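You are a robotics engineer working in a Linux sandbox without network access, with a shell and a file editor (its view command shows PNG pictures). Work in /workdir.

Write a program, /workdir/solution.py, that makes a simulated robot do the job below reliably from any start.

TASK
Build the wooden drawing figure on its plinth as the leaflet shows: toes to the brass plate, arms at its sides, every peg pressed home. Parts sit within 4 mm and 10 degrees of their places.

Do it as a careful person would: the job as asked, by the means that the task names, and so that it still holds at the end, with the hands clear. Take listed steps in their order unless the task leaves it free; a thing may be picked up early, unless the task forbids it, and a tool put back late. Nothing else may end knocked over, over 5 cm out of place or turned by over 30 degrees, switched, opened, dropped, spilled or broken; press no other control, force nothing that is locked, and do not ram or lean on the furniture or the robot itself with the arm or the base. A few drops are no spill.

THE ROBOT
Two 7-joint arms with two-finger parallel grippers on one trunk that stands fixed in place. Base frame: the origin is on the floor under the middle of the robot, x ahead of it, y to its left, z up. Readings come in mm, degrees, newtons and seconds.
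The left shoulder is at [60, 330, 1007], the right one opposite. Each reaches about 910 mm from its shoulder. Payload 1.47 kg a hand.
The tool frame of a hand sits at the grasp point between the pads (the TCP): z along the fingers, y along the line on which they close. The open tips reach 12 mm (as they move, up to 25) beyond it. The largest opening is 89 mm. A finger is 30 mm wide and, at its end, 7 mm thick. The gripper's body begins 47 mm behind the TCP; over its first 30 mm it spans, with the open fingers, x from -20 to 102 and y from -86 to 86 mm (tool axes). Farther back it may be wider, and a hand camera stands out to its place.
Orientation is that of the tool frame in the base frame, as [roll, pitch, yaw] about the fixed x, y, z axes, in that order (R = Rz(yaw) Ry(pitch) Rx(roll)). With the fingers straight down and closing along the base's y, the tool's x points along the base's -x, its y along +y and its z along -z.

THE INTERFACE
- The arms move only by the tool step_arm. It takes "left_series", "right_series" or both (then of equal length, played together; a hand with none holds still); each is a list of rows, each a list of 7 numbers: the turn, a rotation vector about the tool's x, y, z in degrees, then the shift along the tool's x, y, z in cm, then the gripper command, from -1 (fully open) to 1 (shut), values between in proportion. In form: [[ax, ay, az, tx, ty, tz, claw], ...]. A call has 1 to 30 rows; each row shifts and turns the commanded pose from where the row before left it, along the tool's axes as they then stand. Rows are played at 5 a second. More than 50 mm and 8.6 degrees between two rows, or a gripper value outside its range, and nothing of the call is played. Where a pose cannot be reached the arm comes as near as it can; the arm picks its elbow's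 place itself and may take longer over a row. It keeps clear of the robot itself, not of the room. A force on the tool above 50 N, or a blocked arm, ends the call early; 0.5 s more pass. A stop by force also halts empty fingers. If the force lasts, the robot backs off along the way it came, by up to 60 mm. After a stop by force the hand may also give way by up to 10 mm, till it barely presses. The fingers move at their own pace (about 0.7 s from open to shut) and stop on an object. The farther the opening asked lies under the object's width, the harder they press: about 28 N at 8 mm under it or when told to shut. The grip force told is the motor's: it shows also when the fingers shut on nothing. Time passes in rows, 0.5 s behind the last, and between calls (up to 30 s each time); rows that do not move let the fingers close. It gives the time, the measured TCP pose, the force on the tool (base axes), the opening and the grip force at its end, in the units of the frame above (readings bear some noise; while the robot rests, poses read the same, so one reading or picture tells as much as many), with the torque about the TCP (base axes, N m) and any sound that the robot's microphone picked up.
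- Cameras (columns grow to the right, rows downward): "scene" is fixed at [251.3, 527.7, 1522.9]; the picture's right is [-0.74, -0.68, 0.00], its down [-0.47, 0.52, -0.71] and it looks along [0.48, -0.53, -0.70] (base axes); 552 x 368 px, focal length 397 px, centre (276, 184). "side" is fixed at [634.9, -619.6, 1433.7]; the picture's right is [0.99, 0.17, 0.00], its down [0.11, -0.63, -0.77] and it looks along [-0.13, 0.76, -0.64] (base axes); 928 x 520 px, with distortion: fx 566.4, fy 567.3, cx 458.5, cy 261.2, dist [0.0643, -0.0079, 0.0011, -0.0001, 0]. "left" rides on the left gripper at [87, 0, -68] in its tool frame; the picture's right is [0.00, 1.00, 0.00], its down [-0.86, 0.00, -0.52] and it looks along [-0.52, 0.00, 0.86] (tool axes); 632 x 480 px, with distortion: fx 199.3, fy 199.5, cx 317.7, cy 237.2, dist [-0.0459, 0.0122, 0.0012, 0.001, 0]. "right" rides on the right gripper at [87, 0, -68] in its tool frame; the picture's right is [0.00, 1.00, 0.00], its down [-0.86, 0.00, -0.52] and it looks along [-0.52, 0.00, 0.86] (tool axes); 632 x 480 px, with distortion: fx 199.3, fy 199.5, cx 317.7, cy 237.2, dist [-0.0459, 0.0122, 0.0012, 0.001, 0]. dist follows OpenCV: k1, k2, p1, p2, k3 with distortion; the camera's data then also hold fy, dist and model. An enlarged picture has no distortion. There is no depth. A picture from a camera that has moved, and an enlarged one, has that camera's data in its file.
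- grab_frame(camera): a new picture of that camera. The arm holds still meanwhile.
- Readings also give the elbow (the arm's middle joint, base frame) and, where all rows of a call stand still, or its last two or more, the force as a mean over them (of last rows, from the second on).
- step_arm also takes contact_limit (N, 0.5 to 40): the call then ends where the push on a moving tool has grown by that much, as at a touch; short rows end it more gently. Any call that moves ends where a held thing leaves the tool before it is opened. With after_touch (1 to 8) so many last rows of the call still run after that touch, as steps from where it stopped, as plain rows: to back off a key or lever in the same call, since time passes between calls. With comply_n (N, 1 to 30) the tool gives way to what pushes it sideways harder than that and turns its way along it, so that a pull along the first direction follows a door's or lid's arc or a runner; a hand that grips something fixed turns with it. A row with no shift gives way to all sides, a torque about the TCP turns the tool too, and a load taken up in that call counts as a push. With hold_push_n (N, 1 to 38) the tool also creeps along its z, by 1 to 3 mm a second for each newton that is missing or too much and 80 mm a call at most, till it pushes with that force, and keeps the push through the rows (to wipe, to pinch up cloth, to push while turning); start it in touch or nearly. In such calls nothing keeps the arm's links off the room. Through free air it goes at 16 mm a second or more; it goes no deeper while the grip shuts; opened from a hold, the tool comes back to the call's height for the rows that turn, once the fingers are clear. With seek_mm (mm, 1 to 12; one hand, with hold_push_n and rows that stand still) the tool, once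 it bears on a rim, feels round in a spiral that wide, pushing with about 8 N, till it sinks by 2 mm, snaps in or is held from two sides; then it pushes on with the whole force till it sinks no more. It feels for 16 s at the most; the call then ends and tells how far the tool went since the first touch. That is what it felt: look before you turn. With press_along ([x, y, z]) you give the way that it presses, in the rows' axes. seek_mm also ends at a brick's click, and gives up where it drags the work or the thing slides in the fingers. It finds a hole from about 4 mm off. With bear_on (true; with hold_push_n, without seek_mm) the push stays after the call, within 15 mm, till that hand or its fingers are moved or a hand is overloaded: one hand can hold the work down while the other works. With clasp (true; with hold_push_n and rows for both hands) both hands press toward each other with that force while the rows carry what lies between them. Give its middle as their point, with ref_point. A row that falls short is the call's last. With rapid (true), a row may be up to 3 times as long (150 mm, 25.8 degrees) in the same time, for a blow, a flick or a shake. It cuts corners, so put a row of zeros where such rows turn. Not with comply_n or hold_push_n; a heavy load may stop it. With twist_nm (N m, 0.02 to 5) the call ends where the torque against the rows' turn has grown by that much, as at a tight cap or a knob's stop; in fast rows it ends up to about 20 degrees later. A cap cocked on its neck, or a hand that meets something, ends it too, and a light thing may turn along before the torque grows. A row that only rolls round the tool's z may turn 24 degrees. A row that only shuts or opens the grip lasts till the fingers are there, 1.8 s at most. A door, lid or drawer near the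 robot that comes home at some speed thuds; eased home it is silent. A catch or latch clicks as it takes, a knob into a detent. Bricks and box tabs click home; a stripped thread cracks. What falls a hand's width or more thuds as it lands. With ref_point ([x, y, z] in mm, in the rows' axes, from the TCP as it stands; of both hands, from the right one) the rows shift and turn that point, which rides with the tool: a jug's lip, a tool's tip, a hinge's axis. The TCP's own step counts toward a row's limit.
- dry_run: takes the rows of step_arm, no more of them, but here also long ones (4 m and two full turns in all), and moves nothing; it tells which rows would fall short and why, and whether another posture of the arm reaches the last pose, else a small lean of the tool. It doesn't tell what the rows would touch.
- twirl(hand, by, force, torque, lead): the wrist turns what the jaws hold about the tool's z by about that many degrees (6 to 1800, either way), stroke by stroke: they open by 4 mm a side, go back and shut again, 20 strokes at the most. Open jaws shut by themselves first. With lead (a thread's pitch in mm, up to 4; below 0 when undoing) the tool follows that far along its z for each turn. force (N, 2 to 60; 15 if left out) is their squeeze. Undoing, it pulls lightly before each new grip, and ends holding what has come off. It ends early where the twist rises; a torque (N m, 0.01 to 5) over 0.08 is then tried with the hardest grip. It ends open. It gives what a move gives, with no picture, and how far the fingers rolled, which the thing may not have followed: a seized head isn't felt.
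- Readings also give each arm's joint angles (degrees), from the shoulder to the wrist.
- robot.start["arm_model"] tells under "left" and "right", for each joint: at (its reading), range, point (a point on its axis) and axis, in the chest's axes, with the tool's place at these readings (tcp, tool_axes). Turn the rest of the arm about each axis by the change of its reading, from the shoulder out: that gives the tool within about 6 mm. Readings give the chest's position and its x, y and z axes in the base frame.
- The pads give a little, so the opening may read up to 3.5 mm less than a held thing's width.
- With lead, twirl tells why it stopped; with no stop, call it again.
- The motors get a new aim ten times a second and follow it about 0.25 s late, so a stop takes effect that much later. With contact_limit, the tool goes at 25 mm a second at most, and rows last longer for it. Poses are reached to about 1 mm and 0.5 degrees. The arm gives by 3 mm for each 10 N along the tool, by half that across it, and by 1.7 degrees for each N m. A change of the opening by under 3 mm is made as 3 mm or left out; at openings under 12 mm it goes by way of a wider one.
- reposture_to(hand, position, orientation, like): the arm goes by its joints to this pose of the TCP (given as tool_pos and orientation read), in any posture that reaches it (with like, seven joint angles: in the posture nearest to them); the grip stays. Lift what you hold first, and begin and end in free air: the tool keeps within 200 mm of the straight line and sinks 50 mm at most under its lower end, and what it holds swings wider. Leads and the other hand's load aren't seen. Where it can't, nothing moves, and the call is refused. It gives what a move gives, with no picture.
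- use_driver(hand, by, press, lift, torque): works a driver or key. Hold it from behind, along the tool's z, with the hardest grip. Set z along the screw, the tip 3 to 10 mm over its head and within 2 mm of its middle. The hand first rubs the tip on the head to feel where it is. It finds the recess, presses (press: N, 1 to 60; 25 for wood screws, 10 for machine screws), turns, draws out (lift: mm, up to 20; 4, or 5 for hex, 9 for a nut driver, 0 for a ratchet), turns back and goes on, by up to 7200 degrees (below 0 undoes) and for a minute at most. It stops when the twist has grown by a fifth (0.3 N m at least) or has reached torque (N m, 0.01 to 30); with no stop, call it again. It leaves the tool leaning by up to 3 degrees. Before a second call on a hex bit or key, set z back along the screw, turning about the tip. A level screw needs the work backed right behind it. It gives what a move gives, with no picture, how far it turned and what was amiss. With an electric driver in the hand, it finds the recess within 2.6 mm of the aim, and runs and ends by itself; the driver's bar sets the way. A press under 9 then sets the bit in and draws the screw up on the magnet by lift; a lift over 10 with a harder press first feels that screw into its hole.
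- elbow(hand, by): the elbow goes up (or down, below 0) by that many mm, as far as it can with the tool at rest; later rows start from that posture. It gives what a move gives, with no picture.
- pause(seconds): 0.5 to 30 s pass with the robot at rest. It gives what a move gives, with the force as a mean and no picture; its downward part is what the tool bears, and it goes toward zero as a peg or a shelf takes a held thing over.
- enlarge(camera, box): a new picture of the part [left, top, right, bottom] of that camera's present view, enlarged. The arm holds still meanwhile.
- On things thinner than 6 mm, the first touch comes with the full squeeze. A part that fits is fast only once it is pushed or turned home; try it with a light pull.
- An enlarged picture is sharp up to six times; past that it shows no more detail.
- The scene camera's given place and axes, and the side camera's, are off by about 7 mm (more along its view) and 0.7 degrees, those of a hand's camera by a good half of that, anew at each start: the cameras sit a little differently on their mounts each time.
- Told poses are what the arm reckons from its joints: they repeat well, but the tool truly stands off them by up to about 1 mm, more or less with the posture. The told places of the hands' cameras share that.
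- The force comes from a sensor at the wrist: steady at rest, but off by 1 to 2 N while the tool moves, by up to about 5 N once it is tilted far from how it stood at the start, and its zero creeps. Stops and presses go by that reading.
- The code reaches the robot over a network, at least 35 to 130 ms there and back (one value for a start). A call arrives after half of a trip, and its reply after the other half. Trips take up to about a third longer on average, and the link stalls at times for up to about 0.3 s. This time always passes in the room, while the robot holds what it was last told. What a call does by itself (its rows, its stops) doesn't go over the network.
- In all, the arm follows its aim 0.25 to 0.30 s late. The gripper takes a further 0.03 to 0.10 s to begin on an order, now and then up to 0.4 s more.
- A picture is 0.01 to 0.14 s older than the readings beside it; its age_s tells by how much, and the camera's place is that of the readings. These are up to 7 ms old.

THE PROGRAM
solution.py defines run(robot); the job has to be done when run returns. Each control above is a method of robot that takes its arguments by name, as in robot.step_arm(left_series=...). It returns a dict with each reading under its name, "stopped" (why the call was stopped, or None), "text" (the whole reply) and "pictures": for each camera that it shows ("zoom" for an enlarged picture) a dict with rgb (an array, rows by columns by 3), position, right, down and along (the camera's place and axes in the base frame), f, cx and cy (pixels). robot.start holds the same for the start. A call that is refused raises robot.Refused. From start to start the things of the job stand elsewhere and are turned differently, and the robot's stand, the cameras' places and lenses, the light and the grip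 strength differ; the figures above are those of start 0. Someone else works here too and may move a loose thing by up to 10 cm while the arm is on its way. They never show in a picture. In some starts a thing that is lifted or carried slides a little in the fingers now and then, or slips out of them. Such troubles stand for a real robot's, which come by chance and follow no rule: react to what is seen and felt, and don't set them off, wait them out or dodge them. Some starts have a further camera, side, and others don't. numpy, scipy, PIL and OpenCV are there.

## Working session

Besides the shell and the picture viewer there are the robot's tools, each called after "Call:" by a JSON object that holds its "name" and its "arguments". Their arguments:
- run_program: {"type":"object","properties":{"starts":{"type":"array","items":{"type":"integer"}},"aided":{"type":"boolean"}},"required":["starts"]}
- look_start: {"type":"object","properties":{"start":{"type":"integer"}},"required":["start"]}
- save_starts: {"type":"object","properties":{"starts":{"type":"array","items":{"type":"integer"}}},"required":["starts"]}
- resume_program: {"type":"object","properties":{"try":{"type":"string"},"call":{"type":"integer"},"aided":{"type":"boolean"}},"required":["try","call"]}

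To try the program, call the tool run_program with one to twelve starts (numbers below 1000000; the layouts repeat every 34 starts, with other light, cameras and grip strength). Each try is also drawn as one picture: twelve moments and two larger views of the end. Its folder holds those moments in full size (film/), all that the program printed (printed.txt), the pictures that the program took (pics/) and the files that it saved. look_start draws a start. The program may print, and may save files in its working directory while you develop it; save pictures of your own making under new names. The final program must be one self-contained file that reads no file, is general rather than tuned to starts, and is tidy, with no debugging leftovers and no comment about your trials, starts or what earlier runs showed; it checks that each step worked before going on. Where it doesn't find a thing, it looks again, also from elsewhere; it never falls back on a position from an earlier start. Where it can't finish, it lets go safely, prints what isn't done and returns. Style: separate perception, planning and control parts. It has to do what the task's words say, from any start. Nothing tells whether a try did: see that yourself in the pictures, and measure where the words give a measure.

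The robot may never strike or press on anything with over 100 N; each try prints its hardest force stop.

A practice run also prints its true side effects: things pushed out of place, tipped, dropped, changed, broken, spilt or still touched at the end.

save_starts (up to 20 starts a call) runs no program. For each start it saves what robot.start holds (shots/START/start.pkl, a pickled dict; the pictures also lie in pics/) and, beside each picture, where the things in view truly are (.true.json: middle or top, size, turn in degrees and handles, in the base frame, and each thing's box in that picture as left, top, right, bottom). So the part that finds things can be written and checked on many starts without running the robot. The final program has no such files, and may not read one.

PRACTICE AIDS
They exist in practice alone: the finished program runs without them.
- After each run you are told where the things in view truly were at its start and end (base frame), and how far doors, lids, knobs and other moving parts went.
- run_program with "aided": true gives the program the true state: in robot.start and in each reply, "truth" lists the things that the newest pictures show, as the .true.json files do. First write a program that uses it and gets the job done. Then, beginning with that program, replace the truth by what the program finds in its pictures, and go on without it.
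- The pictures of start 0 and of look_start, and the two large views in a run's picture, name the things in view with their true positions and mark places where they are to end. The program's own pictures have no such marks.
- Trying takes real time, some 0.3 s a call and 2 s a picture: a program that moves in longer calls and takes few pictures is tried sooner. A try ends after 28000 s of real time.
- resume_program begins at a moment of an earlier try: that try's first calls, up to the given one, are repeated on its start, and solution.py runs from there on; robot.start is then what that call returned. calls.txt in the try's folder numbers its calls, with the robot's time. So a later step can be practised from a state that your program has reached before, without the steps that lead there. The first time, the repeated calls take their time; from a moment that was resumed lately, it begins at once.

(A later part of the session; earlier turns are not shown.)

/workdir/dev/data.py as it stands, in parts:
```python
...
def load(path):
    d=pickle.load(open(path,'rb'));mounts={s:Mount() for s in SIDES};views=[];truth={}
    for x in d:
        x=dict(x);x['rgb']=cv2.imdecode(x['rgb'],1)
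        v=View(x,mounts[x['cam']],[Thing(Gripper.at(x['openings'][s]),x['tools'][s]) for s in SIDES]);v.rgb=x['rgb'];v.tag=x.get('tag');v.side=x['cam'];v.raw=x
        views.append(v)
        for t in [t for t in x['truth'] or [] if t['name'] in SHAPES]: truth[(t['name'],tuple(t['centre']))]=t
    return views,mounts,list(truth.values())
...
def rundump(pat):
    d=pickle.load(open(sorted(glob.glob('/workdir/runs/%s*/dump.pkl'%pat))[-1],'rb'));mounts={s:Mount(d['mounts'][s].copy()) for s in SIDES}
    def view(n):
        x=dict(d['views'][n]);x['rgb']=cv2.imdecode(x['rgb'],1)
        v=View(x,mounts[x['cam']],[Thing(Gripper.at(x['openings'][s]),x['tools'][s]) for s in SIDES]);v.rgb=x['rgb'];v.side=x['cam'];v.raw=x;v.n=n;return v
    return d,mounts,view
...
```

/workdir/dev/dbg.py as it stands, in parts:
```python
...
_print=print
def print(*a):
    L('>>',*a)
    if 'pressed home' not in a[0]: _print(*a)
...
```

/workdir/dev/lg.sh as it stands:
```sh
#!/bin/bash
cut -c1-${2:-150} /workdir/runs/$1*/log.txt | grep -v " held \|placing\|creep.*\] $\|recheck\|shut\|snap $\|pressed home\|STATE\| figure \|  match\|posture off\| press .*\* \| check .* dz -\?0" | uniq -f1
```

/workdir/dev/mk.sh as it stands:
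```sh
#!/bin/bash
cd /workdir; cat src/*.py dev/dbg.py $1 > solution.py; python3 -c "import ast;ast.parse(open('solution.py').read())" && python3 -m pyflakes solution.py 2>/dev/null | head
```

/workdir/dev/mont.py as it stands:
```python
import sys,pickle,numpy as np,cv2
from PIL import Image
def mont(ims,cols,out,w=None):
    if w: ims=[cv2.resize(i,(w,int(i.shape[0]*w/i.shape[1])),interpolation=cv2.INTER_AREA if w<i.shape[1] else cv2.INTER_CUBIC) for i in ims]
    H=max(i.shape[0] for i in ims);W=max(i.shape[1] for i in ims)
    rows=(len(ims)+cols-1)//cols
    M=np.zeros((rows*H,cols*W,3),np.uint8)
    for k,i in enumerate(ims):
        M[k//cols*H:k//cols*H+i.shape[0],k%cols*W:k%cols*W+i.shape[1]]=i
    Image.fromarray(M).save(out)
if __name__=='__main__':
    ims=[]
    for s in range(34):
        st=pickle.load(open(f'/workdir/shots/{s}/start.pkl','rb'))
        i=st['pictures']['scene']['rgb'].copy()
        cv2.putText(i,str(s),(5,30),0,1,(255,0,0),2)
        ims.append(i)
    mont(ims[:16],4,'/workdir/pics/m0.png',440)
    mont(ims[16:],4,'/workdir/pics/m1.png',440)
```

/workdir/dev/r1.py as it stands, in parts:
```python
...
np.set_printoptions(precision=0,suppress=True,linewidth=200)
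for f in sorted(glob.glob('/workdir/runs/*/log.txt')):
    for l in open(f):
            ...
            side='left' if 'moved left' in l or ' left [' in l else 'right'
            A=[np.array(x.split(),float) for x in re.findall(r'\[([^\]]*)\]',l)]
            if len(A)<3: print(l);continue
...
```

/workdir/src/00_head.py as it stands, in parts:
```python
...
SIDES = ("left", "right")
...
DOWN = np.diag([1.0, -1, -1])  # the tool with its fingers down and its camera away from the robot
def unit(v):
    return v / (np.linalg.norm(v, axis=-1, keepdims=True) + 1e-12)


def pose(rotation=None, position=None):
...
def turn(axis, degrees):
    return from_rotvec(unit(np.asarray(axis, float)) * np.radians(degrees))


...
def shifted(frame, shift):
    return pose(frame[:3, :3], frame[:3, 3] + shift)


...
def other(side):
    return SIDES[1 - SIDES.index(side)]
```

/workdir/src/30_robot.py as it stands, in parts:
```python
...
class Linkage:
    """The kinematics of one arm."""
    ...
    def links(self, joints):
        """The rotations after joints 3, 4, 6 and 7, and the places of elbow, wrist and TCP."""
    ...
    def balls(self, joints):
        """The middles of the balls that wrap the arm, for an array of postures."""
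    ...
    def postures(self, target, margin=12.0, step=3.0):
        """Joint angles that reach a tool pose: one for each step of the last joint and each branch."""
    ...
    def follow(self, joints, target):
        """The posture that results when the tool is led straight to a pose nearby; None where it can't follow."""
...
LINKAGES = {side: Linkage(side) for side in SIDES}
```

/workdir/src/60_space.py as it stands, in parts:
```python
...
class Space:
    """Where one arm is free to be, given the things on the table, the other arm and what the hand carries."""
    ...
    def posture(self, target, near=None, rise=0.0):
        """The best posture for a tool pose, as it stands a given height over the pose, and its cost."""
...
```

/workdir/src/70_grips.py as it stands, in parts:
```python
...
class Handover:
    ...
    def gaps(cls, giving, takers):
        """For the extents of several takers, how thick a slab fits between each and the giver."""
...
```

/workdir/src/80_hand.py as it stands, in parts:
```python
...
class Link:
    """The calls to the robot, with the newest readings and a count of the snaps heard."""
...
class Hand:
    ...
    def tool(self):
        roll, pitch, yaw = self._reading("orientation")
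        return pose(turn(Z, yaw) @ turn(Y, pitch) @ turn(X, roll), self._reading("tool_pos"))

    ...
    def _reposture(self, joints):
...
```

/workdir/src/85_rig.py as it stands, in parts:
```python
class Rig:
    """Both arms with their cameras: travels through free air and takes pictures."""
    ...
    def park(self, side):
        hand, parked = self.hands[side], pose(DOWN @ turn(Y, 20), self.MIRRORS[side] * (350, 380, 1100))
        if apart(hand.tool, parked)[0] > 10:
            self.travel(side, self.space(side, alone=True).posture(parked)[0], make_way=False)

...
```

View /tmp/o.png

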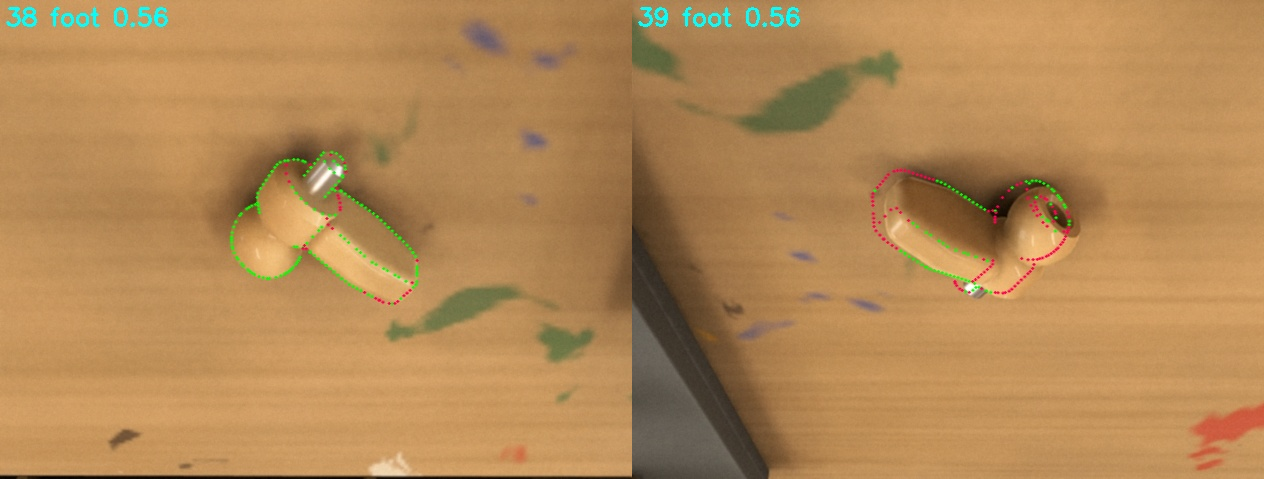

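```bash
cd /workdir; cat dev/data.py dev/load.py; dev/lg.sh 031_start3 | grep -v "PLAN.*lean [01] \|press False" | head -50
```

```text
import os
def dataset():
    return sorted(glob.glob('/workdir/runs/022_start*/survey.pkl'))+sorted(glob.glob('/workdir/runs/02[3-9]_start*/survey.pkl'))
def load(path):
    d=pickle.load(open(path,'rb'));mounts={s:Mount() for s in SIDES};views=[];truth={}
    for x in d:
        x=dict(x);x['rgb']=cv2.imdecode(x['rgb'],1)
        v=View(x,mounts[x['cam']],[Thing(Gripper.at(x['openings'][s]),x['tools'][s]) for s in SIDES]);v.rgb=x['rgb'];v.tag=x.get('tag');v.side=x['cam'];v.raw=x
        views.append(v)
        for t in [t for t in x['truth'] or [] if t['name'] in SHAPES]: truth[(t['name'],tuple(t['centre']))]=t
    return views,mounts,list(truth.values())
SHAPES={'wooden foot':FOOT,'wooden shin':SHIN,'wooden thigh':THIGH,'wooden pelvis':PELVIS,'waist ball':WAIST,'wooden chest piece':CHEST,'wooden neck':NECK,'wooden head':HEAD,'wooden arm':ARM,'figure plinth':PLINTH,'leg board':LEG_BOARD,'trunk board':TRUNK_BOARD,'figure leaflet':LEAFLET}
def from_truth(t):
    sh=SHAPES[t['name']];R=turn(Z,t['yaw']);return Thing(sh,pose(R,np.array(t['centre'])-R@sh.middle))
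def overlay(v,things,others=(),k=1,tol=0.5,crop=None,count=300):
    im=cv2.resize(v.rgb,None,fx=k,fy=k,interpolation=cv2.INTER_CUBIC)
    for t in things:
        tr=Trace(t,v,list(things)+list(others),count)
        if len(tr)==0: continue
        px=(v.project(place(t.pose,tr.points))+.5)*k-.5;m=tr.matches(tol)
        for p,q in zip(px,m): cv2.circle(im,(int(p[0]*16),int(p[1]*16)),12,(0,255,0) if q>.5 else (255,0,80),-1,cv2.LINE_AA,4)
    if crop is not None:
        c=(v.project(crop[0])+.5)*k;r=int(crop[1]*v.scale(crop[0])*k)
        im=cv2.getRectSubPix(im,(2*r,2*r),(float(int(c[0]))-.5,float(int(c[1]))-.5))
    return im
LOG=[]
def finger_pairs(views): return [(Thing(finger_plates(v.raw['openings'][v.side]),v.grippers[SIDES.index(v.side)].pose),v) for v in views if v.tag=='fingers']
BY={s.name:s for s in SHAPES.values()}
def rundump(pat):
    d=pickle.load(open(sorted(glob.glob('/workdir/runs/%s*/dump.pkl'%pat))[-1],'rb'));mounts={s:Mount(d['mounts'][s].copy()) for s in SIDES}
    def view(n):
        x=dict(d['views'][n]);x['rgb']=cv2.imdecode(x['rgb'],1)
        v=View(x,mounts[x['cam']],[Thing(Gripper.at(x['openings'][s]),x['tools'][s]) for s in SIDES]);v.rgb=x['rgb'];v.side=x['cam'];v.raw=x;v.n=n;return v
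    return d,mounts,view
def undump(sd):
    T=[Thing(BY[n],p.copy()) for n,p,_ in sd['things']];k=len(sd['figure'])
    sc=Scene(T[0],T[k:k+2],T[-1])
    for name,t in zip(sd['figure'][1:],T[1:k]):
        t.base=T[0];t.seat=[s for s in STEPS if s.name==name][0].seat;sc.figure[name]=t
    sc.loose=T[k+2:-1]
    for t,(_,_,seated) in zip(sc.loose,sd['things'][k+2:-1]):
        if seated: t.base=min(sc.boards,key=lambda b:np.linalg.norm(b.middle-t.middle));t.seat=inverse(t.base.pose)@t.pose
    return sc
def corr(T): return np.r_[T[:3,3],np.degrees(to_rotvec(T[:3,:3]))]
import glob,sys,pickle,time
sys.path.insert(0,'/workdir/dev')
for _f in sorted(glob.glob('/workdir/src/*.py')): exec(compile(open(_f).read(),_f,'exec'))
from mont import mont
np.set_printoptions(precision=2,suppress=True,linewidth=200)
exec(open('/workdir/dev/data.py').read())
 113 surveyed cpu 24 missing [] plinth [603.6  95.4] 85.7 leaflet [834. 279.] -90
 161 creep left [ 0.4 -0.   5.7] F [-0.1  0.   0. ] STOP
 167 press True 3.4:4(-2,1) 0.3:4 0.1:8(-2,1) -0.1:12 0.5:1(-2,1) lat 2.3 off [-0.3  0.3]
 176 PLAN foot lean 93 [698. 380. 749.] left MOVE cost 13.29 w 39.65 open 55.65 tilt 0 cpu 2
 200 LAY
 224 PLAN foot lean 94 [645. 446. 747.] left HANDOVER cost 13.47 w 8.30 open 24.30 tilt 5 cpu 1
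 242 >> foot: it does not show in the fingers
 242 LAY
 260 PLAN foot lean 93 [644. 446. 747.] left HANDOVER cost 12.89 w 8.30 open 24.30 tilt 4 cpu 0
 275 HANDOVER [565.   2. 861.] w 16.10 gap 6.72
 299 handed right
 299 >> foot: it can't be placed from this grip
 299 LAY
 310 creep right [ 0.1 -0.2  0.8] F [ 0.5 -0.2  1.7] STOP
 326 PLAN foot lean 17 [ 616. -255.  751.] right direct cost 4.94 w 16.10 open 32.10 tilt 17 cpu 1
 364 creep right [0.5 0.1 6. ] F [-0.2 -0.4 -0.2] STOP
 377 PLAN shin lean 85 [520. 193. 747.] left MOVE cost 14.05 w 72.01 open 88.01 tilt 0 cpu 2
 404 LAY
 498 surveyed cpu 12 missing ['shin'] plinth [603.5  95.2] 85.7 leaflet [819. 281.] -86
 498 PLAN shin lean 85 [510. 359. 748.] left direct cost 7.27 w 19.10 open 26.10 tilt 5 cpu 1
 625 surveyed cpu 12 missing ['shin'] plinth [603.6  95. ] 85.7 leaflet [834. 279.] -90
 625 >> shin: it was not found
 700 surveyed cpu 10 missing ['shin'] plinth [603.3  95.2] 85.7 leaflet [835. 279.] -90
 700 >> shin: it was not found
 782 surveyed cpu 11 missing ['shin'] plinth [603.6  95. ] 85.7 leaflet [834. 279.] -90
 782 >> shin: it was not found
 854 surveyed cpu 11 missing [] plinth [603.6  95.2] 85.7 leaflet [807. 302.] -90
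 854 PLAN shin lean 90 [583. 442. 748.] left direct cost 5.02 w 19.60 open 35.60 tilt 45 cpu 1
 876    REFUSED reposture_to it found no way there; nothing moved left [ -2.   -3.    4.3 139.7 -64.8  14.1 -19.3] [-36.3  -9.2  -7.1 161.7 -76.8 -29.
 965 creep left [-0.1 -0.   3.8] F [-0.1 -0.2  0.2] STOP
1134 press True 4.0:2 3.9:7 3.9:12 3.9:16 3.9:21 3.8:26 3.8:31 3.8:35 4.0:1 lat 0.6 off [0.2 0.2]
1198    ! reposture_to heard: thud, thud, thud, thud 
1209 creep left [ 0.3 -0.7  6.8] F [0.2 0.1 0.3] STOP
1214 press True 4.6:3 4.6:6 4.5:10 4.8:1 lat 0.7 off [-0.3 -0.4]
1266 >> chest: it is not where it was seen
1379 surveyed cpu 26 missing ['arm', 'chest', 'head'] plinth [602.3  98. ] 86.5 leaflet [834. 279.] -90
1379 >> chest: it was not found
1474 surveyed cpu 21 missing ['arm', 'chest', 'head'] plinth [602.1  98.2] 86.5 leaflet [834. 279.] -90
1474 >> chest: it was not found
1581 surveyed cpu 23 missing ['arm', 'chest', 'head'] plinth [602.2  98.1] 86.5 leaflet [820. 284.] -95
1581 >> chest: it was not found
1660 surveyed cpu 13 missing ['chest', 'head'] plinth [602.2  98.4] 86.4 leaflet [834. 279.] -90
1660 >> chest: it was not found
1712 surveyed cpu 14 missing ['chest', 'head'] plinth [602.3  98.1] 86.4 leaflet [834. 279.] -90
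1712 >> chest: it was not found
1779 surveyed cpu 12 missing ['chest', 'head'] plinth [602.2  98.2] 86.6 leaflet [834. 279.] -90
1779 >> chest: it was not found
1794 >> Not done: chest, neck, left arm, right arm, head.
1794 real 1111 cpu 283
```

```bash
cd /workdir; awk '$1>1130 && $1<1215' runs/031_start3/log.txt | cut -c1-170; awk '$2>1180 && $2<1203' runs/031_start3/calls.txt | tr '\n' ';'; python3 - <<'E'
exec(open('/workdir/dev/load.py').read())
d,m,view=rundump('031_start3');last={}
for v in d['views']:
    for x in v['truth'] or []:
        if x['name'] in('trunk board','wooden head','wooden chest piece','leg board','figure plinth'):
            val=(x['centre'],x['yaw'])
            if x['name'] not in last or np.abs(np.array(last[x['name']][0])-val[0]).max()>2: print(v['n'],x['name'],val);last[x['name']]=val
E
```

```text
1134 press True 4.0:2 3.9:7 3.9:12 3.9:16 3.9:21 3.8:26 3.8:31 3.8:35 4.0:1 lat 0.6 off [0.2 0.2]
1136 check pelvis dz 0.5 v 137 0.82 cam [0.8 0.3 1. ]
1136 >> pelvis: pressed home
1136 STATE state_1135.pkl 1135.5 waist ball
1136 PLAN waist ball lean 0 [532. -57. 763.] left direct cost 2.33 w 28.10 open 44.10 tilt 0 cpu 1
1156 recheck waist ball 0.92 [-0.   0.   0.2] [0.2 0.  0.2] v 138
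1160 creep left [-0.2 -0.4 -0.7] F [-0.5 -0.3  0. ] 
1162 shut left 26.70
1165 held waist ball 0.96 [ 0.1  0.2 -0.2] [ 0.  -0.3 -0. ] v [139] cpu 0
1165 placing ('left', 0.4, array([ 0., -0., -1.]))
1173 creep left [-0.   0.3 -0.5] F [0.1 0.3 0.1] 
1198    posture off [-42.9  42.2  75.4  -9.8 -90.5  44.2  55.1]
1198    ! reposture_to heard: thud, thud, thud, thud 
1202 held waist ball 0.45 [ 0.4 -0.2 -0.7] [-0.3  0.2  0. ] v [140, 141, 142] cpu 0
1202 figure [-0.1  0.6  0.1] 0.62 0.75 0.80 dev [-0.   0.6  0.4] v [140, 141, 142] eyes [(-35, 54), (161, 43), (-118, 16)]
1205 creep left [ 0.3 -0.6 -0.1] F [0.  0.2 0.2] 
1209 creep left [ 0.3 -0.7  6.8] F [0.2 0.1 0.3] STOP
1214 press True 4.6:3 4.6:6 4.5:10 4.8:1 lat 0.7 off [-0.3 -0.4]
725 1181.9 s reposture_to;726 1182.8 s step_arm;727 1183.0 s enlarge;728 1185.9 s reposture_to;729 1187.5 s reposture_to;730 1189.2 s reposture_to;731 1191.7 s reposture_to;732 1194.2 s reposture_to;733 1197.6 s reposture_to;734 1199.5 s reposture_to;735 1201.3 s reposture_to;736 1202.2 s step_arm;737 1202.3 s enlarge;0 figure plinth ([603.0, 95.0, 749.0], 86.0)
0 wooden chest piece ([616.0, -136.0, 784.0], -74.0)
0 wooden head ([563.0, -162.0, 771.0], -74.0)
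0 trunk board ([603.0, -93.0, 821.0], -74.0)
0 leg board ([615.0, 280.0, 748.0], -90.0)
142 figure plinth ([602.0, 98.0, 749.0], 87.0)
142 wooden chest piece ([255.0, 656.0, 14.0], 69.0)
142 wooden head ([583.0, 1.0, 12.0], 64.0)
142 trunk board ([571.0, -82.0, 821.0], -73.0)
```

```bash
cd /workdir; grep -H "posture off" runs/*/log.txt | sed 's/runs.//;s/.log.txt//;s/posture off//' | cut -c1-100; grep -c reposture runs/031*/calls.txt; grep -h "REFUSED\|out of reach" runs/031*/log.txt | cut -c1-260 | head
```

```text
025_start14: 329     [-17.5  -0.1  17.4   0.    0.8   0.3  -0.5]
025_start14: 470     [ -0.1   9.4  -4.8 -20.3   3.5  23.2  54.9]
025_start14: 738     [ 21.3   0.4 -21.7  -2.2  -9.1   0.9   8.9]
027_start14: 312     [-20.    0.   20.2  -0.2   1.5   0.2  -1.5]
029_start14: 618     [  4.4 -43.  -15.6   3.8  32.5  34.5  18.4]
031_start21: 214     [-17.6   0.2  17.4  -0.1   0.5  -0.4  -0.3]
031_start21: 991     [  74.7   59.8 -106.5   -2.8  -12.2   -8.    93.5]
031_start26:1250     [-32.3  36.4  48.6   6.6  20.7  16.5 -64.6]
031_start26:1389     [ -40.6   47.4   62.2  -10.6 -115.2   60.4   69.4]
031_start26:1560     [-116.6 -114.4   87.    -8.7  129.3   68.8  -69.8]
031_start3: 284     [-25.1   0.1  24.7   0.    0.4   0.8  -0.2]
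031_start3: 744     [-36.4   3.9  14.2  -0.9  25.6   4.  -22.4]
031_start3: 881     [-13.    0.4  13.5  -0.1  -1.    0.9   0.6]
031_start3:1198     [-42.9  42.2  75.4  -9.8 -90.5  44.2  55.1]
031_start3:1332     [-22.1  -0.1  22.1   0.2   1.    0.1  -1.2]
runs/031_start15/calls.txt:246
runs/031_start21/calls.txt:227
runs/031_start26/calls.txt:338
runs/031_start3/calls.txt:419
 407 >> foot: the right hand was held up: out of reach
 409 >> foot: the right hand was held up: out of reach
 410 >> foot: the right hand was held up: out of reach
 412 >> foot: the right hand was held up: out of reach
 414 >> foot: the right hand was held up: out of reach
 821    REFUSED reposture_to it found no way there; nothing moved left [ 37.8  39.4   2.8  78.7 -54.4  41.5 -96.9] [ 15.5   4.7 -12.  124.5  -2.2  11.8   4.3] [ -7.1 -53.   -3.6 142.3   0.6  70.9 -10.1] gap 500
1570    REFUSED reposture_to it found no way there; nothing moved right [-10.9  35.3   8.   79.9   3.8  40.9  62. ] [ -72.   -78.7   93.1  103.7  173.4    6.4 -152.6] [  1.1  49.4   9.7  20.8  37.3  97.5 110.5] gap 135
 876    REFUSED reposture_to it found no way there; nothing moved left [ -2.   -3.    4.3 139.7 -64.8  14.1 -19.3] [-36.3  -9.2  -7.1 161.7 -76.8 -29.6  38.7] [ -7.5 -53.   -3.3 142.3   0.7  70.9  -9.8] gap 500
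```

```bash
cd /workdir; cat > dev/r2.py <<'E'
exec(open('/workdir/dev/load.py').read())
import re
np.set_printoptions(precision=0,suppress=True,linewidth=200)
for f in sorted(glob.glob('/workdir/runs/*/log.txt')):
    ev=[(float(l[:4]),np.array(re.findall(r'\[([^\]]*)\]',l)[0].split(),float)) for l in open(f) if 'posture off' in l]
    ev=[e for e in ev if abs(e[1][1])>3]
    if not ev: continue
    d=pickle.load(open(f.replace('log.txt','dump.pkl'),'rb'));calls=[l.split() for l in open(f.replace('log.txt','calls.txt'))]
    pics=[c for c in calls if c[3]=='enlarge'];pics=pics[-len(d['views']):]
    for t,diff in ev:
        i=min((i for i,c in enumerate(calls) if c[3]=='reposture_to'),key=lambda i:abs(float(calls[i][1])-t))
        n=next(k for k,c in enumerate(pics) if int(c[0])>i);v=d['views'][n];best=None
        for s in SIDES:
            P=LINKAGES[s].postures(v['tools'][s],-3,0.5)
            if not len(P): continue
            e=np.abs(P[None]-P[:,None]-diff).max(-1);a,b=np.unravel_index(e.argmin(),e.shape)
            if best is None or e.min()<best[0]: best=e.min(),s,P[a],P[b]
        e,s,a,b=best;K=LINKAGES[s]
        print(f.split('/')[3],t,[c[3][:4] for c in calls[i+1:i+3]],'err %.0f'%e,s,'like',a,'got',b,'tcp',v['tools'][s][:3,3],'elb',K.links(a)[4],'wr',K.links(a)[5],'other',v['tools'][other(s)][:3,3])
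E
python3 dev/r2.py
```

```text
025_start14 470.0 ['step', 'repo'] err 22 right like [ 141. -105.   -4.  128.  -65.  162.   80.] got [ 163. -102.    7.  121.  -47.  180.  113.] tcp [ 350. -380. 1100.] elb [ 292. -515.  984.] wr [ 254. -456. 1328.] other [410.  69. 947.]
029_start14 618.0 ['repo', 'repo'] err 13 right like [-53. 117.  76. 132. 140.  65. -93.] got [-40.  74.  68. 136. 160.  87. -62.] tcp [594. -41. 934.] elb [ 256. -503.  864.] wr [ 381. -174.  874.] other [ 350.  380. 1100.]
031_start21 991.0 ['step', 'enla'] err 0 right like [ 18.  23.  14. 139.   1. -65. -64.] got [ 93.  82. -92. 136. -11. -74.  29.] tcp [ 572.  -20. 1015.] elb [ 207. -267. 1258.] wr [ 352. -145.  963.] other [ 634.   66. 1072.]
031_start26 1250.0 ['step', 'enla'] err 0 left like [ -2.  46.  28. 122. -31. -61.  49.] got [-35.  82.  77. 129. -10. -45. -16.] tcp [607. -15. 940.] elb [ 303.  316. 1179.] wr [431. 167. 888.] other [702. -74. 990.]
031_start26 1389.0 ['step', 'enla'] err 0 left like [-14.  42.  23. 118. -53. -59. -50.] got [ -54.   89.   85.  107. -168.    2.   19.] tcp [637.  72. 970.] elb [ 290.  365. 1193.] wr [488. 276. 917.] other [ 688.  -61. 1030.]
031_start26 1560.0 ['step', 'enla'] err 0 left like [ 45.  36.   6. 112.  44. -63. -83.] got [ -72.  -79.   93.  104.  174.    6. -153.] tcp [ 610.  -41. 1014.] elb [ 208.  177. 1215.] wr [357. -22. 967.] other [ 696. -152. 1057.]
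031_start3 744.0 ['repo', 'repo'] err 4 left like [ 163.   53. -178.  142.    7.   71.  -16.] got [ 130.   58. -160.  141.   29.   80.  -38.] tcp [ 350.  380. 1100.] elb [-132.  269. 1226.] wr [ 197.  358. 1307.] other [ 647. -150.  975.]
031_start3 1198.0 ['repo', 'repo'] err 5 right like [  1.  52.   9.  96. -74. -67. -30.] got [ -39.   89.   80.   88. -170.  -23.   20.] tcp [611. -13. 940.] elb [ 323. -319. 1145.] wr [ 564. -263.  896.] other [603.  95. 995.]
```

```bash
cd /workdir; cat > dev/x6.py <<'E'

def run(robot):
    rig=Rig(robot);np.set_printoptions(precision=0)
    class J: pass
    J.rig=rig;J.hands=rig.hands;_J[0]=J
    Link.call=_lc
    rig.park('right');rig.park('left')
    def go(side,q,tag):
        h=rig.hands[side];a=h.joints
        try: h._reposture(np.array(q,float));off=np.abs(h.joints-q).max();r='ok %.0f'%off+(' got %s'%h.joints if off>12 else '')
        except robot.Refused as e: r='REFUSED'
        except Setback as e: r='setback %s'%e
        _print(tag,side,np.array(q,float),r);return r
    def walk(side,q):
        h=rig.hands[side]
        for k in range(3):
            a=h.joints;n=int(np.abs(q-a).max()/25)+1
            for s in np.linspace(a,q,n+1)[1:]:
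                try: h._reposture(s)
                except Exception: pass
                if np.abs(h.joints-s).max()>12: _print('   walk off',s,h.joints);break
            else: return
    cases=[('left',[20.2,31.5,11.2,106.1,71,27,-108.1]),('left',[-37.6,33.9,42.7,141,26,-37.3,-37.4]),('left',[18.6,12.9,7.8,89,42,52.9,110.9]),('left',[37.8,39.4,2.8,78.7,-54.4,41.5,-96.9]),
      ('left',[-2,-3,4.3,139.7,-64.8,14.1,-19.3]),('left',[-2,46,28,122,-31,-61,49]),('left',[-14,42,23,118,-53,-59,-50]),('left',[45,36,6,112,44,-63,-83]),('right',[18,23,14,139,1,-65,-64])]
    for side,q in cases:
        q=np.array(q,float);K=LINKAGES[side]
        if side=='right': walk('left',Space('left',rig.relief).posture(pose(DOWN@turn(Y,20),(350,380,1100)))[0])
        walk(side,K.follow(q,shifted(K.tool(q),170*Z)) if K.follow(q,shifted(K.tool(q),170*Z)) is not None else q-[0,15,0,0,0,0,0])
        up=rig.hands[side].joints
        for f in (.5,1): go(side,up+(q-up)*f,'case %.1f'%f)
        walk(side,up)
    _print(rig.link.readings['text'][:600])
E
dev/mk.sh dev/x6.py
```

```text
(no output)
```

Call:
{"name": "run_program", "arguments": {"starts": [14], "aided": true}}

```text
start 14: the program ran to its end; ended at 126 s after 89 calls; force stops 0; side effects: none; picture: runs/032_start14/film.png
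truly, at the start (base frame, mm): figure plinth middle [609.0, -38.0, 749.0], turned -165.0 degrees; wooden pelvis middle [625.0, -173.0, 770.0], turned -86.0 degrees; wooden arm middle [691.0, -178.0, 840.0], turned 94.0 degrees; wooden arm middle [696.0, -237.0, 840.0], turned -86.0 degrees; wooden foot middle [551.0, 227.0, 764.0], turned -94.0 degrees; wooden shin middle [610.0, 223.0, 785.0], turned -94.0 degrees; wooden thigh middle [665.0, 220.0, 786.0], turned -94.0 degrees; wooden foot middle [546.0, 147.0, 764.0], turned -94.0 degrees; wooden shin middle [660.0, 140.0, 785.0], turned -94.0 degrees; wooden thigh middle [605.0, 143.0, 786.0], turned -94.0 degrees; waist ball middle [566.0, -162.0, 763.0], turned -86.0 degrees; wooden chest piece middle [631.0, -257.0, 784.0], turned -86.0 degrees; wooden neck middle [570.0, -217.0, 760.0], turned -86.0 degrees; wooden head middle [574.0, -272.0, 771.0], turned -86.0 degrees; leg board middle [607.0, 183.0, 748.0], turned -94.0 degrees; figure leaflet middle [832.0, 180.0, 873.0], turned -90.0 degrees
truly, at the end (base frame, mm): figure plinth middle [609.0, -38.0, 749.0], turned -165.0 degrees; wooden pelvis middle [625.0, -173.0, 770.0], turned -86.0 degrees; wooden arm middle [691.0, -178.0, 840.0], turned 94.0 degrees; wooden arm middle [696.0, -237.0, 840.0], turned -86.0 degrees; wooden foot middle [551.0, 227.0, 764.0], turned -94.0 degrees; wooden shin middle [610.0, 223.0, 785.0], turned -94.0 degrees; wooden thigh middle [665.0, 220.0, 786.0], turned -94.0 degrees; wooden foot middle [546.0, 147.0, 764.0], turned -94.0 degrees; wooden shin middle [660.0, 140.0, 785.0], turned -94.0 degrees; wooden thigh middle [605.0, 143.0, 786.0], turned -94.0 degrees; waist ball middle [566.0, -162.0, 763.0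], turned -86.0 degrees; wooden chest piece middle [631.0, -257.0, 784.0], turned -86.0 degrees; wooden neck middle [570.0, -217.0, 760.0], turned -86.0 degrees; wooden head middle [574.0, -272.0, 771.0], turned -86.0 degrees
case 0.5 left [ 21.  24.   9. 105.  61.  33. -95.] ok 2
case 1.0 left [  20.   32.   11.  106.   71.   27. -108.] ok 2
case 0.5 left [-42.  15.  47. 140.  36. -19. -39.] ok 4
case 1.0 left [-38.  34.  43. 141.  26. -37. -37.] ok 2
case 0.5 left [ 18.  19.  10.  67.  36.  66. 122.] ok 3
case 1.0 left [ 19.  13.   8.  89.  42.  53. 111.] ok 1
case 0.5 left [  37.   37.    7.   69.  -50.   51. -106.] ok 1
case 1.0 left [ 38.  39.   3.  79. -54.  42. -97.] ok 0
case 0.5 left [  3. -10.   2. 134. -47.  25. -37.] ok 2
case 1.0 left [ -2.  -3.   4. 140. -65.  14. -19.] ok 0
case 0.5 left [ -7.  34.  32. 122. -34. -52.  60.] ok 1
case 1.0 left [ -2.  46.  28. 122. -31. -61.  49.] ok 1
case 0.5 left [-17.  32.  25. 115. -60. -54. -35.] ok 0
case 1.0 left [-14.  42.  23. 118. -53. -59. -50.] ok 1
case 0.5 left [ 47.  28.   5. 107.  54. -55. -97.] ok 1
case 1.0 left [ 45.  36.   6. 112.  44. -63. -83.] ok 1
case 0.5 right [ 16.  10.  15. 137.  -0. -50. -60.] ok 1
case 1.0 right [ 18.  23.  14. 139.   1. -65. -64.] ok 1
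time: 125.7
left_tool_pos: [350.0, 379.7, 1099.3]
left_orientation: [-179.9, -20.0, -0.1]
left_ft_force: [0.2, -0.1, -0.3]
left_moment: [-0.01, 0.01, -0.01]
left_opening: 88.9
left_gripper_force: 0.1
left_joint angles: [-8.6, -52.9, -2.6, 142.4, 1.5, 70.9, -10.9]
left_elbow: [-140.0, 301.9, 1225.8]
right_tool_pos: [574.4, -27.5, 1175.6]
right_orientation: [97.9, -31.9, 116.5]
right_ft_force: [0.6, 0.7, 0.1]
right_moment: [-0.02, 0.01, -0.04]
right_opening: 88.9
right_gripper_force: 0.1
right_joint angles: [14.1, -3.0, 15.3, 135.3, -2.5, -35.7, -55.2]
right_elbow: [91.0, -307.8, 1302.0]
chest p
```

```bash
cd /workdir; python3 - <<'E'
s=open('dev/x6.py').read()
i=s.index("    cases=")
s=s[:i]+'''    cases=[([31.2,7.7,3.2,100.4,143.3,-36.8,-126.6],[20.2,31.5,11.2,106.1,71,27,-108.1]),([-41.2,-4.3,44.2,138.7,-1,-.8,5.1],[-37.6,33.9,42.7,141,26,-37.3,-37.4]),
     ([47.5,20.8,6,102.6,-60.2,45.9,-83.6],[18.6,12.9,7.8,89,42,52.9,110.9]),([15.5,4.7,-12,124.5,-2.2,11.8,4.3],[37.8,39.4,2.8,78.7,-54.4,41.5,-96.9]),
     ([-36.3,-9.2,-7.1,161.7,-76.8,-29.6,38.7],[-2,-3,4.3,139.7,-64.8,14.1,-19.3]),([18,0,-4,144,28,-8,65],[61,20,-18,120,62,-6,132])]
    for grip in (88,0):
      rig.hands['left'].grip(grip)
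      for a,b in cases:
        a=np.array(a,float);walk('left',a);t=rig.link.readings['time'];go('left',b,'case');_print('    %.1f s'%(rig.link.readings['time']-t));walk('left',a)
'''
open('dev/x6.py','w').write(s)
E
dev/mk.sh dev/x6.py
```

```text
(no output)
```

Call:
{"name": "run_program", "arguments": {"starts": [14], "aided": true}}

```text
start 14: the program ran to its end; ended at 189 s after 123 calls; force stops 0; side effects: none; picture: runs/033_start14/film.png
truly, at the start (base frame, mm): figure plinth middle [609.0, -38.0, 749.0], turned -165.0 degrees; wooden pelvis middle [625.0, -173.0, 770.0], turned -86.0 degrees; wooden arm middle [691.0, -178.0, 840.0], turned 94.0 degrees; wooden arm middle [696.0, -237.0, 840.0], turned -86.0 degrees; wooden foot middle [551.0, 227.0, 764.0], turned -94.0 degrees; wooden shin middle [610.0, 223.0, 785.0], turned -94.0 degrees; wooden thigh middle [665.0, 220.0, 786.0], turned -94.0 degrees; wooden foot middle [546.0, 147.0, 764.0], turned -94.0 degrees; wooden shin middle [660.0, 140.0, 785.0], turned -94.0 degrees; wooden thigh middle [605.0, 143.0, 786.0], turned -94.0 degrees; waist ball middle [566.0, -162.0, 763.0], turned -86.0 degrees; wooden chest piece middle [631.0, -257.0, 784.0], turned -86.0 degrees; wooden neck middle [570.0, -217.0, 760.0], turned -86.0 degrees; wooden head middle [574.0, -272.0, 771.0], turned -86.0 degrees; leg board middle [607.0, 183.0, 748.0], turned -94.0 degrees; figure leaflet middle [832.0, 180.0, 873.0], turned -90.0 degrees
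truly, at the end (base frame, mm): figure plinth middle [609.0, -38.0, 749.0], turned -165.0 degrees; wooden pelvis middle [625.0, -173.0, 770.0], turned -86.0 degrees; wooden arm middle [691.0, -178.0, 840.0], turned 94.0 degrees; wooden arm middle [696.0, -237.0, 840.0], turned -86.0 degrees; wooden foot middle [551.0, 227.0, 764.0], turned -94.0 degrees; wooden shin middle [610.0, 223.0, 785.0], turned -94.0 degrees; wooden thigh middle [665.0, 220.0, 786.0], turned -94.0 degrees; wooden foot middle [546.0, 147.0, 764.0], turned -94.0 degrees; wooden shin middle [660.0, 140.0, 785.0], turned -94.0 degrees; wooden thigh middle [605.0, 143.0, 786.0], turned -94.0 degrees; waist ball middle [566.0, -162.0, 763.0], turned -86.0 degrees; wooden chest piece middle [631.0, -257.0, 784.0], turned -86.0 degrees; wooden neck middle [570.0, -217.0, 760.0], turned -86.0 degrees; wooden head middle [574.0, -272.0, 771.0], turned -86.0 degrees; leg board middle [607.0, 183.0, 748.0], turned -94.0 degrees; figure leaflet middle [832.0, 180.0, 873.0], turned -90.0 degrees
case left [  20.   32.   11.  106.   71.   27. -108.] ok 0
    2.5 s
   walk off [ -6.   2.  25. 120.  71. -19. -61.] [ 13.   2.   6. 119.  72. -18. -61.]
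   walk off [ -5.  -0.  19. 126.  48. -13. -39.] [ 10.   0.   5. 123.  61. -13. -52.]
   walk off [ -7.  -1.  18. 128.  40.  -9. -33.] [  8.  -0.   5. 126.  55.  -9. -46.]
case left [-38.  34.  43. 141.  26. -37. -37.] ok 1
    1.5 s
case left [ 19.  13.   8.  89.  42.  53. 111.] ok 1
    5.3 s
case left [ 38.  39.   3.  79. -54.  42. -97.] ok 1
    3.5 s
   walk off [ -9.  -2. -11. 143. -38.  -9.  21.] [  5.  -3. -24. 143. -37.  -9.  18.]
case left [ -2.  -3.   4. 140. -65.  14. -19.] ok 2
    2.7 s
   walk off [ -3.  -4.  -6. 151. -14. -17.  54.] [-16.  -4.   6. 151. -17. -16.  57.]
   walk off [  1.  -2.   1. 148.   6. -12.  61.] [-11.  -2.  12. 148.  -2. -12.  68.]
   walk off [  3.  -1.   4. 146.  13. -10.  66.] [-10.  -1.  16. 146.   6. -10.  72.]
case left [ 61.  20. -18. 120.  62.  -6. 132.] ok 1
    2.2 s
case left [  20.   32.   11.  106.   71.   27. -108.] ok 2
    2.4 s
   walk off [  4.   4.  21. 113.  94. -25. -82.] [ 16.   4.   8. 113.  95. -24. -82.]
   walk off [-13.  -0.  26. 126.  47. -13. -38.] [  9.   0.   6. 124.  58. -12. -49.]
   walk off [ -8.  -1.  19. 129.  38.  -9. -31.] [  7.  -1.   5. 127.  52.  -9. -43.]
case left [-38.  34.  43. 141.  26. -37. -37.] ok 1
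    1.6 s
case left [ 19.  13.   8.  89.  42.  53. 111.] ok 1
    4.6 s
case left [ 38.  39.   3.  79. -54.  42. -97.] ok 1
    3.6 s
   walk off [ -9.  -2. -11. 143. -39.  -9.  21.] [  4.  -2. -24. 143. -37.  -9.  19.]
case left [ -2.  -3.   4. 140. -65.  14. -19.] ok 3
    2.0 s
   walk off [ -3.  -4.  -6. 151. -14. -16.  55.] [-15.  -4.   5. 151. -20. -16.  60.]
   walk off [  1.  -2.   0. 147.   4. -12.  62.] [-12.  -2.  13. 148.  -1. -12.  67.]
   walk off [  3.  -1.   4. 146.  13. -10.  66.] [-10.  -1.  15. 146.   4. -10.  74.]
case left [ 61.  20. -18. 120.  62.  -6. 132.] ok 1
    2.2 s
```

```bash
cd /workdir; awk '$2>130 && $2<146' runs/028_start14/calls.txt | tr '\n' ';'; echo; awk '$2>975 && $2<995' runs/031_start21/calls.txt | tr '\n' ';'; cat > dev/x7.py <<'E'

def run(robot):
    robot.start['pictures']={s:dict(f=199,cx=317,cy=237) for s in SIDES}
    rig=Rig(robot);np.set_printoptions(precision=0)
    class J: pass
    J.rig=rig;J.hands=rig.hands;_J[0]=J
    Link.call=_lc
    side,q=CASE;q=np.array(q,float);h=rig.hands[side];K=LINKAGES[side];a=h.joints;o=rig.hands[other(side)]
    def go(q,tag):
        s=h.joints;J_=np.linspace(s,q,30);P=K.links(J_)[6];d=unit(P[-1]-P[0])
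        g=gaps(K.balls(J_),Linkage.RADII,o.linkage.balls(o.joints),Linkage.RADII)
        info='gap %.0f %s dev %.0f sink %.0f'%(g.min(),[int(x) for x in np.unravel_index(g.argmin(),g.shape)],np.linalg.norm(np.cross(P-P[0],d),axis=1).max(),min(P[0,2],P[-1,2])-P[:,2].min())
        try: h._reposture(q);off=np.abs(h.joints-q).max();r='ok %.0f'%off+(' got %s'%h.joints if off>12 else '')
        except robot.Refused as e: r='REFUSED'
        except Setback as e: r='setback %s'%e
        _print(tag,q,P[-1],info,r);return r
    _print('start',a,h.tool[:3,3],'other',o.joints,o.tool[:3,3])
    for f in SEQ: go(a+(q-a)*f,'f %.2f'%f)
E
(cat dev/x7.py; echo "CASE='left',[20.2,31.5,11.2,106.1,71,27,-108.1];SEQ=[1,1,0,1,0,.5,1,0,.25,.5,.75,1,0,.9,0,1.1]") > /tmp/x.py; dev/mk.sh /tmp/x.py
```

```text
86 133.3 s step_arm;87 134.5 s step_arm;88 136.1 s step_arm;89 137.6 s step_arm;90 138.0 s enlarge;91 141.1 s reposture_to;92 142.5 s step_arm;93 143.9 s step_arm;94 145.3 s step_arm;
648 976.9 s reposture_to;649 978.8 s reposture_to;650 980.2 s step_arm;651 980.2 s enlarge;652 982.0 s reposture_to;653 983.8 s reposture_to;654 984.6 s step_arm;655 984.6 s enlarge;656 986.4 s reposture_to;657 988.0 s reposture_to;658 991.0 s reposture_to;659 992.6 s step_arm;660 992.7 s enlarge;
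```

Call:
{"name": "resume_program", "arguments": {"try": "028_start14", "call": 91, "aided": true}}

```text
start 14: the program ran to its end; ended at 151 s after 16 calls; force stops 0; side effects: fig foot r is still touched; picture: runs/034_start14/film.png
truly, at the start (base frame, mm): figure plinth middle [609.0, -38.0, 749.0], turned -165.0 degrees; wooden pelvis middle [625.0, -173.0, 770.0], turned -86.0 degrees; wooden arm middle [691.0, -178.0, 840.0], turned 94.0 degrees; wooden arm middle [696.0, -237.0, 840.0], turned -86.0 degrees; wooden foot middle [551.0, 227.0, 764.0], turned -94.0 degrees; wooden shin middle [610.0, 223.0, 785.0], turned -94.0 degrees; wooden thigh middle [665.0, 220.0, 786.0], turned -94.0 degrees; wooden foot middle [546.0, 147.0, 764.0], turned -94.0 degrees; wooden shin middle [660.0, 140.0, 785.0], turned -94.0 degrees; wooden thigh middle [605.0, 143.0, 786.0], turned -94.0 degrees; waist ball middle [566.0, -162.0, 763.0], turned -86.0 degrees; wooden chest piece middle [631.0, -257.0, 784.0], turned -86.0 degrees; wooden neck middle [570.0, -217.0, 760.0], turned -86.0 degrees; wooden head middle [574.0, -272.0, 771.0], turned -86.0 degrees; leg board middle [607.0, 183.0, 748.0], turned -94.0 degrees; figure leaflet middle [832.0, 180.0, 873.0], turned -90.0 degrees
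truly, at the end (base frame, mm): figure plinth middle [609.0, -38.0, 749.0], turned -165.0 degrees; wooden pelvis middle [625.0, -173.0, 770.0], turned -86.0 degrees; wooden arm middle [691.0, -178.0, 840.0], turned 94.0 degrees; wooden arm middle [696.0, -237.0, 840.0], turned -86.0 degrees; wooden foot middle [621.0, -24.0, 765.0], turned -165.0 degrees; wooden shin middle [610.0, 224.0, 785.0], turned -94.0 degrees; wooden thigh middle [665.0, 220.0, 786.0], turned -94.0 degrees; wooden foot middle [555.0, -36.0, 784.0], turned -173.0 degrees; wooden shin middle [659.0, 140.0, 785.0], turned -94.0 degrees; wooden thigh middle [604.0, 144.0, 786.0], turned -94.0 degrees; waist ball middle [566.0, -162.0, 763.0], turned -86.0 degrees; wooden chest piece middle [631.0, -257.0, 784.0], turned -86.0 degrees; wooden neck middle [570.0, -217.0, 760.0], turned -86.0 degrees; wooden head middle [574.0, -272.0, 771.0], turned -86.0 degrees; trunk board middle [628.0, -212.0, 821.0], turned -86.0 degrees; leg board middle [607.0, 184.0, 748.0], turned -94.0 degrees
start [  31.    8.    3.  100.  143.  -37. -127.] [ 571.  132. 1050.] other [  34.    9.   22.  152. -125.   62.  -82.] [424. -43. 847.]
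f 1.00 [  20.   32.   11.  106.   71.   27. -108.] [593. -43. 842.] gap 53 [29, 14, 16] dev 92 sink 0 REFUSED
f 1.00 [  20.   32.   11.  106.   71.   27. -108.] [593. -43. 842.] gap 53 [29, 14, 16] dev 92 sink 0 REFUSED
f 0.00 [  31.    8.    3.  100.  143.  -37. -127.] [ 571.  132. 1050.] gap 191 [0, 14, 15] dev 0 sink 0 ok 0
f 1.00 [  20.   32.   11.  106.   71.   27. -108.] [593. -43. 842.] gap 53 [29, 14, 16] dev 92 sink 0 REFUSED
f 0.00 [  31.    8.    3.  100.  143.  -37. -127.] [ 571.  132. 1050.] gap 191 [0, 14, 15] dev 0 sink 0 ok 0
f 0.50 [  26.   20.    7.  103.  107.   -5. -117.] [669.  51. 989.] gap 172 [29, 14, 15] dev 24 sink 0 REFUSED
f 1.00 [  20.   32.   11.  106.   71.   27. -108.] [593. -43. 842.] gap 53 [29, 14, 16] dev 92 sink 0 REFUSED
f 0.00 [  31.    8.    3.  100.  143.  -37. -127.] [ 571.  132. 1050.] gap 191 [0, 14, 15] dev 0 sink 0 ok 0
f 0.25 [  28.   14.    5.  102.  125.  -21. -122.] [ 638.  104. 1029.] gap 191 [0, 14, 15] dev 5 sink 0 ok 4
f 0.50 [  26.   20.    7.  103.  107.   -5. -117.] [669.  51. 989.] gap 172 [29, 14, 15] dev 7 sink 0 ok 3
f 0.75 [  23.   26.    9.  105.   89.   11. -113.] [654.  -6. 923.] gap 124 [29, 14, 15] dev 5 sink 0 ok 1
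f 1.00 [  20.   32.   11.  106.   71.   27. -108.] [593. -43. 842.] gap 53 [29, 14, 16] dev 6 sink 0 ok 3
f 0.00 [  31.    8.    3.  100.  143.  -37. -127.] [ 571.  132. 1050.] gap 52 [0, 14, 16] dev 93 sink 0 REFUSED
f 0.90 [  21.   29.   10.  106.   78.   21. -110.] [623. -32. 875.] gap 52 [0, 14, 16] dev 1 sink 0 ok 1
f 0.00 [  31.    8.    3.  100.  143.  -37. -127.] [ 571.  132. 1050.] gap 86 [0, 14, 16] dev 77 sink 0 REFUSED
f 1.10 [  19.   34.   12.  107.   64.   33. -106.] [558. -49. 809.] gap 22 [29, 14, 16] dev 4 sink 0 ok 1
```

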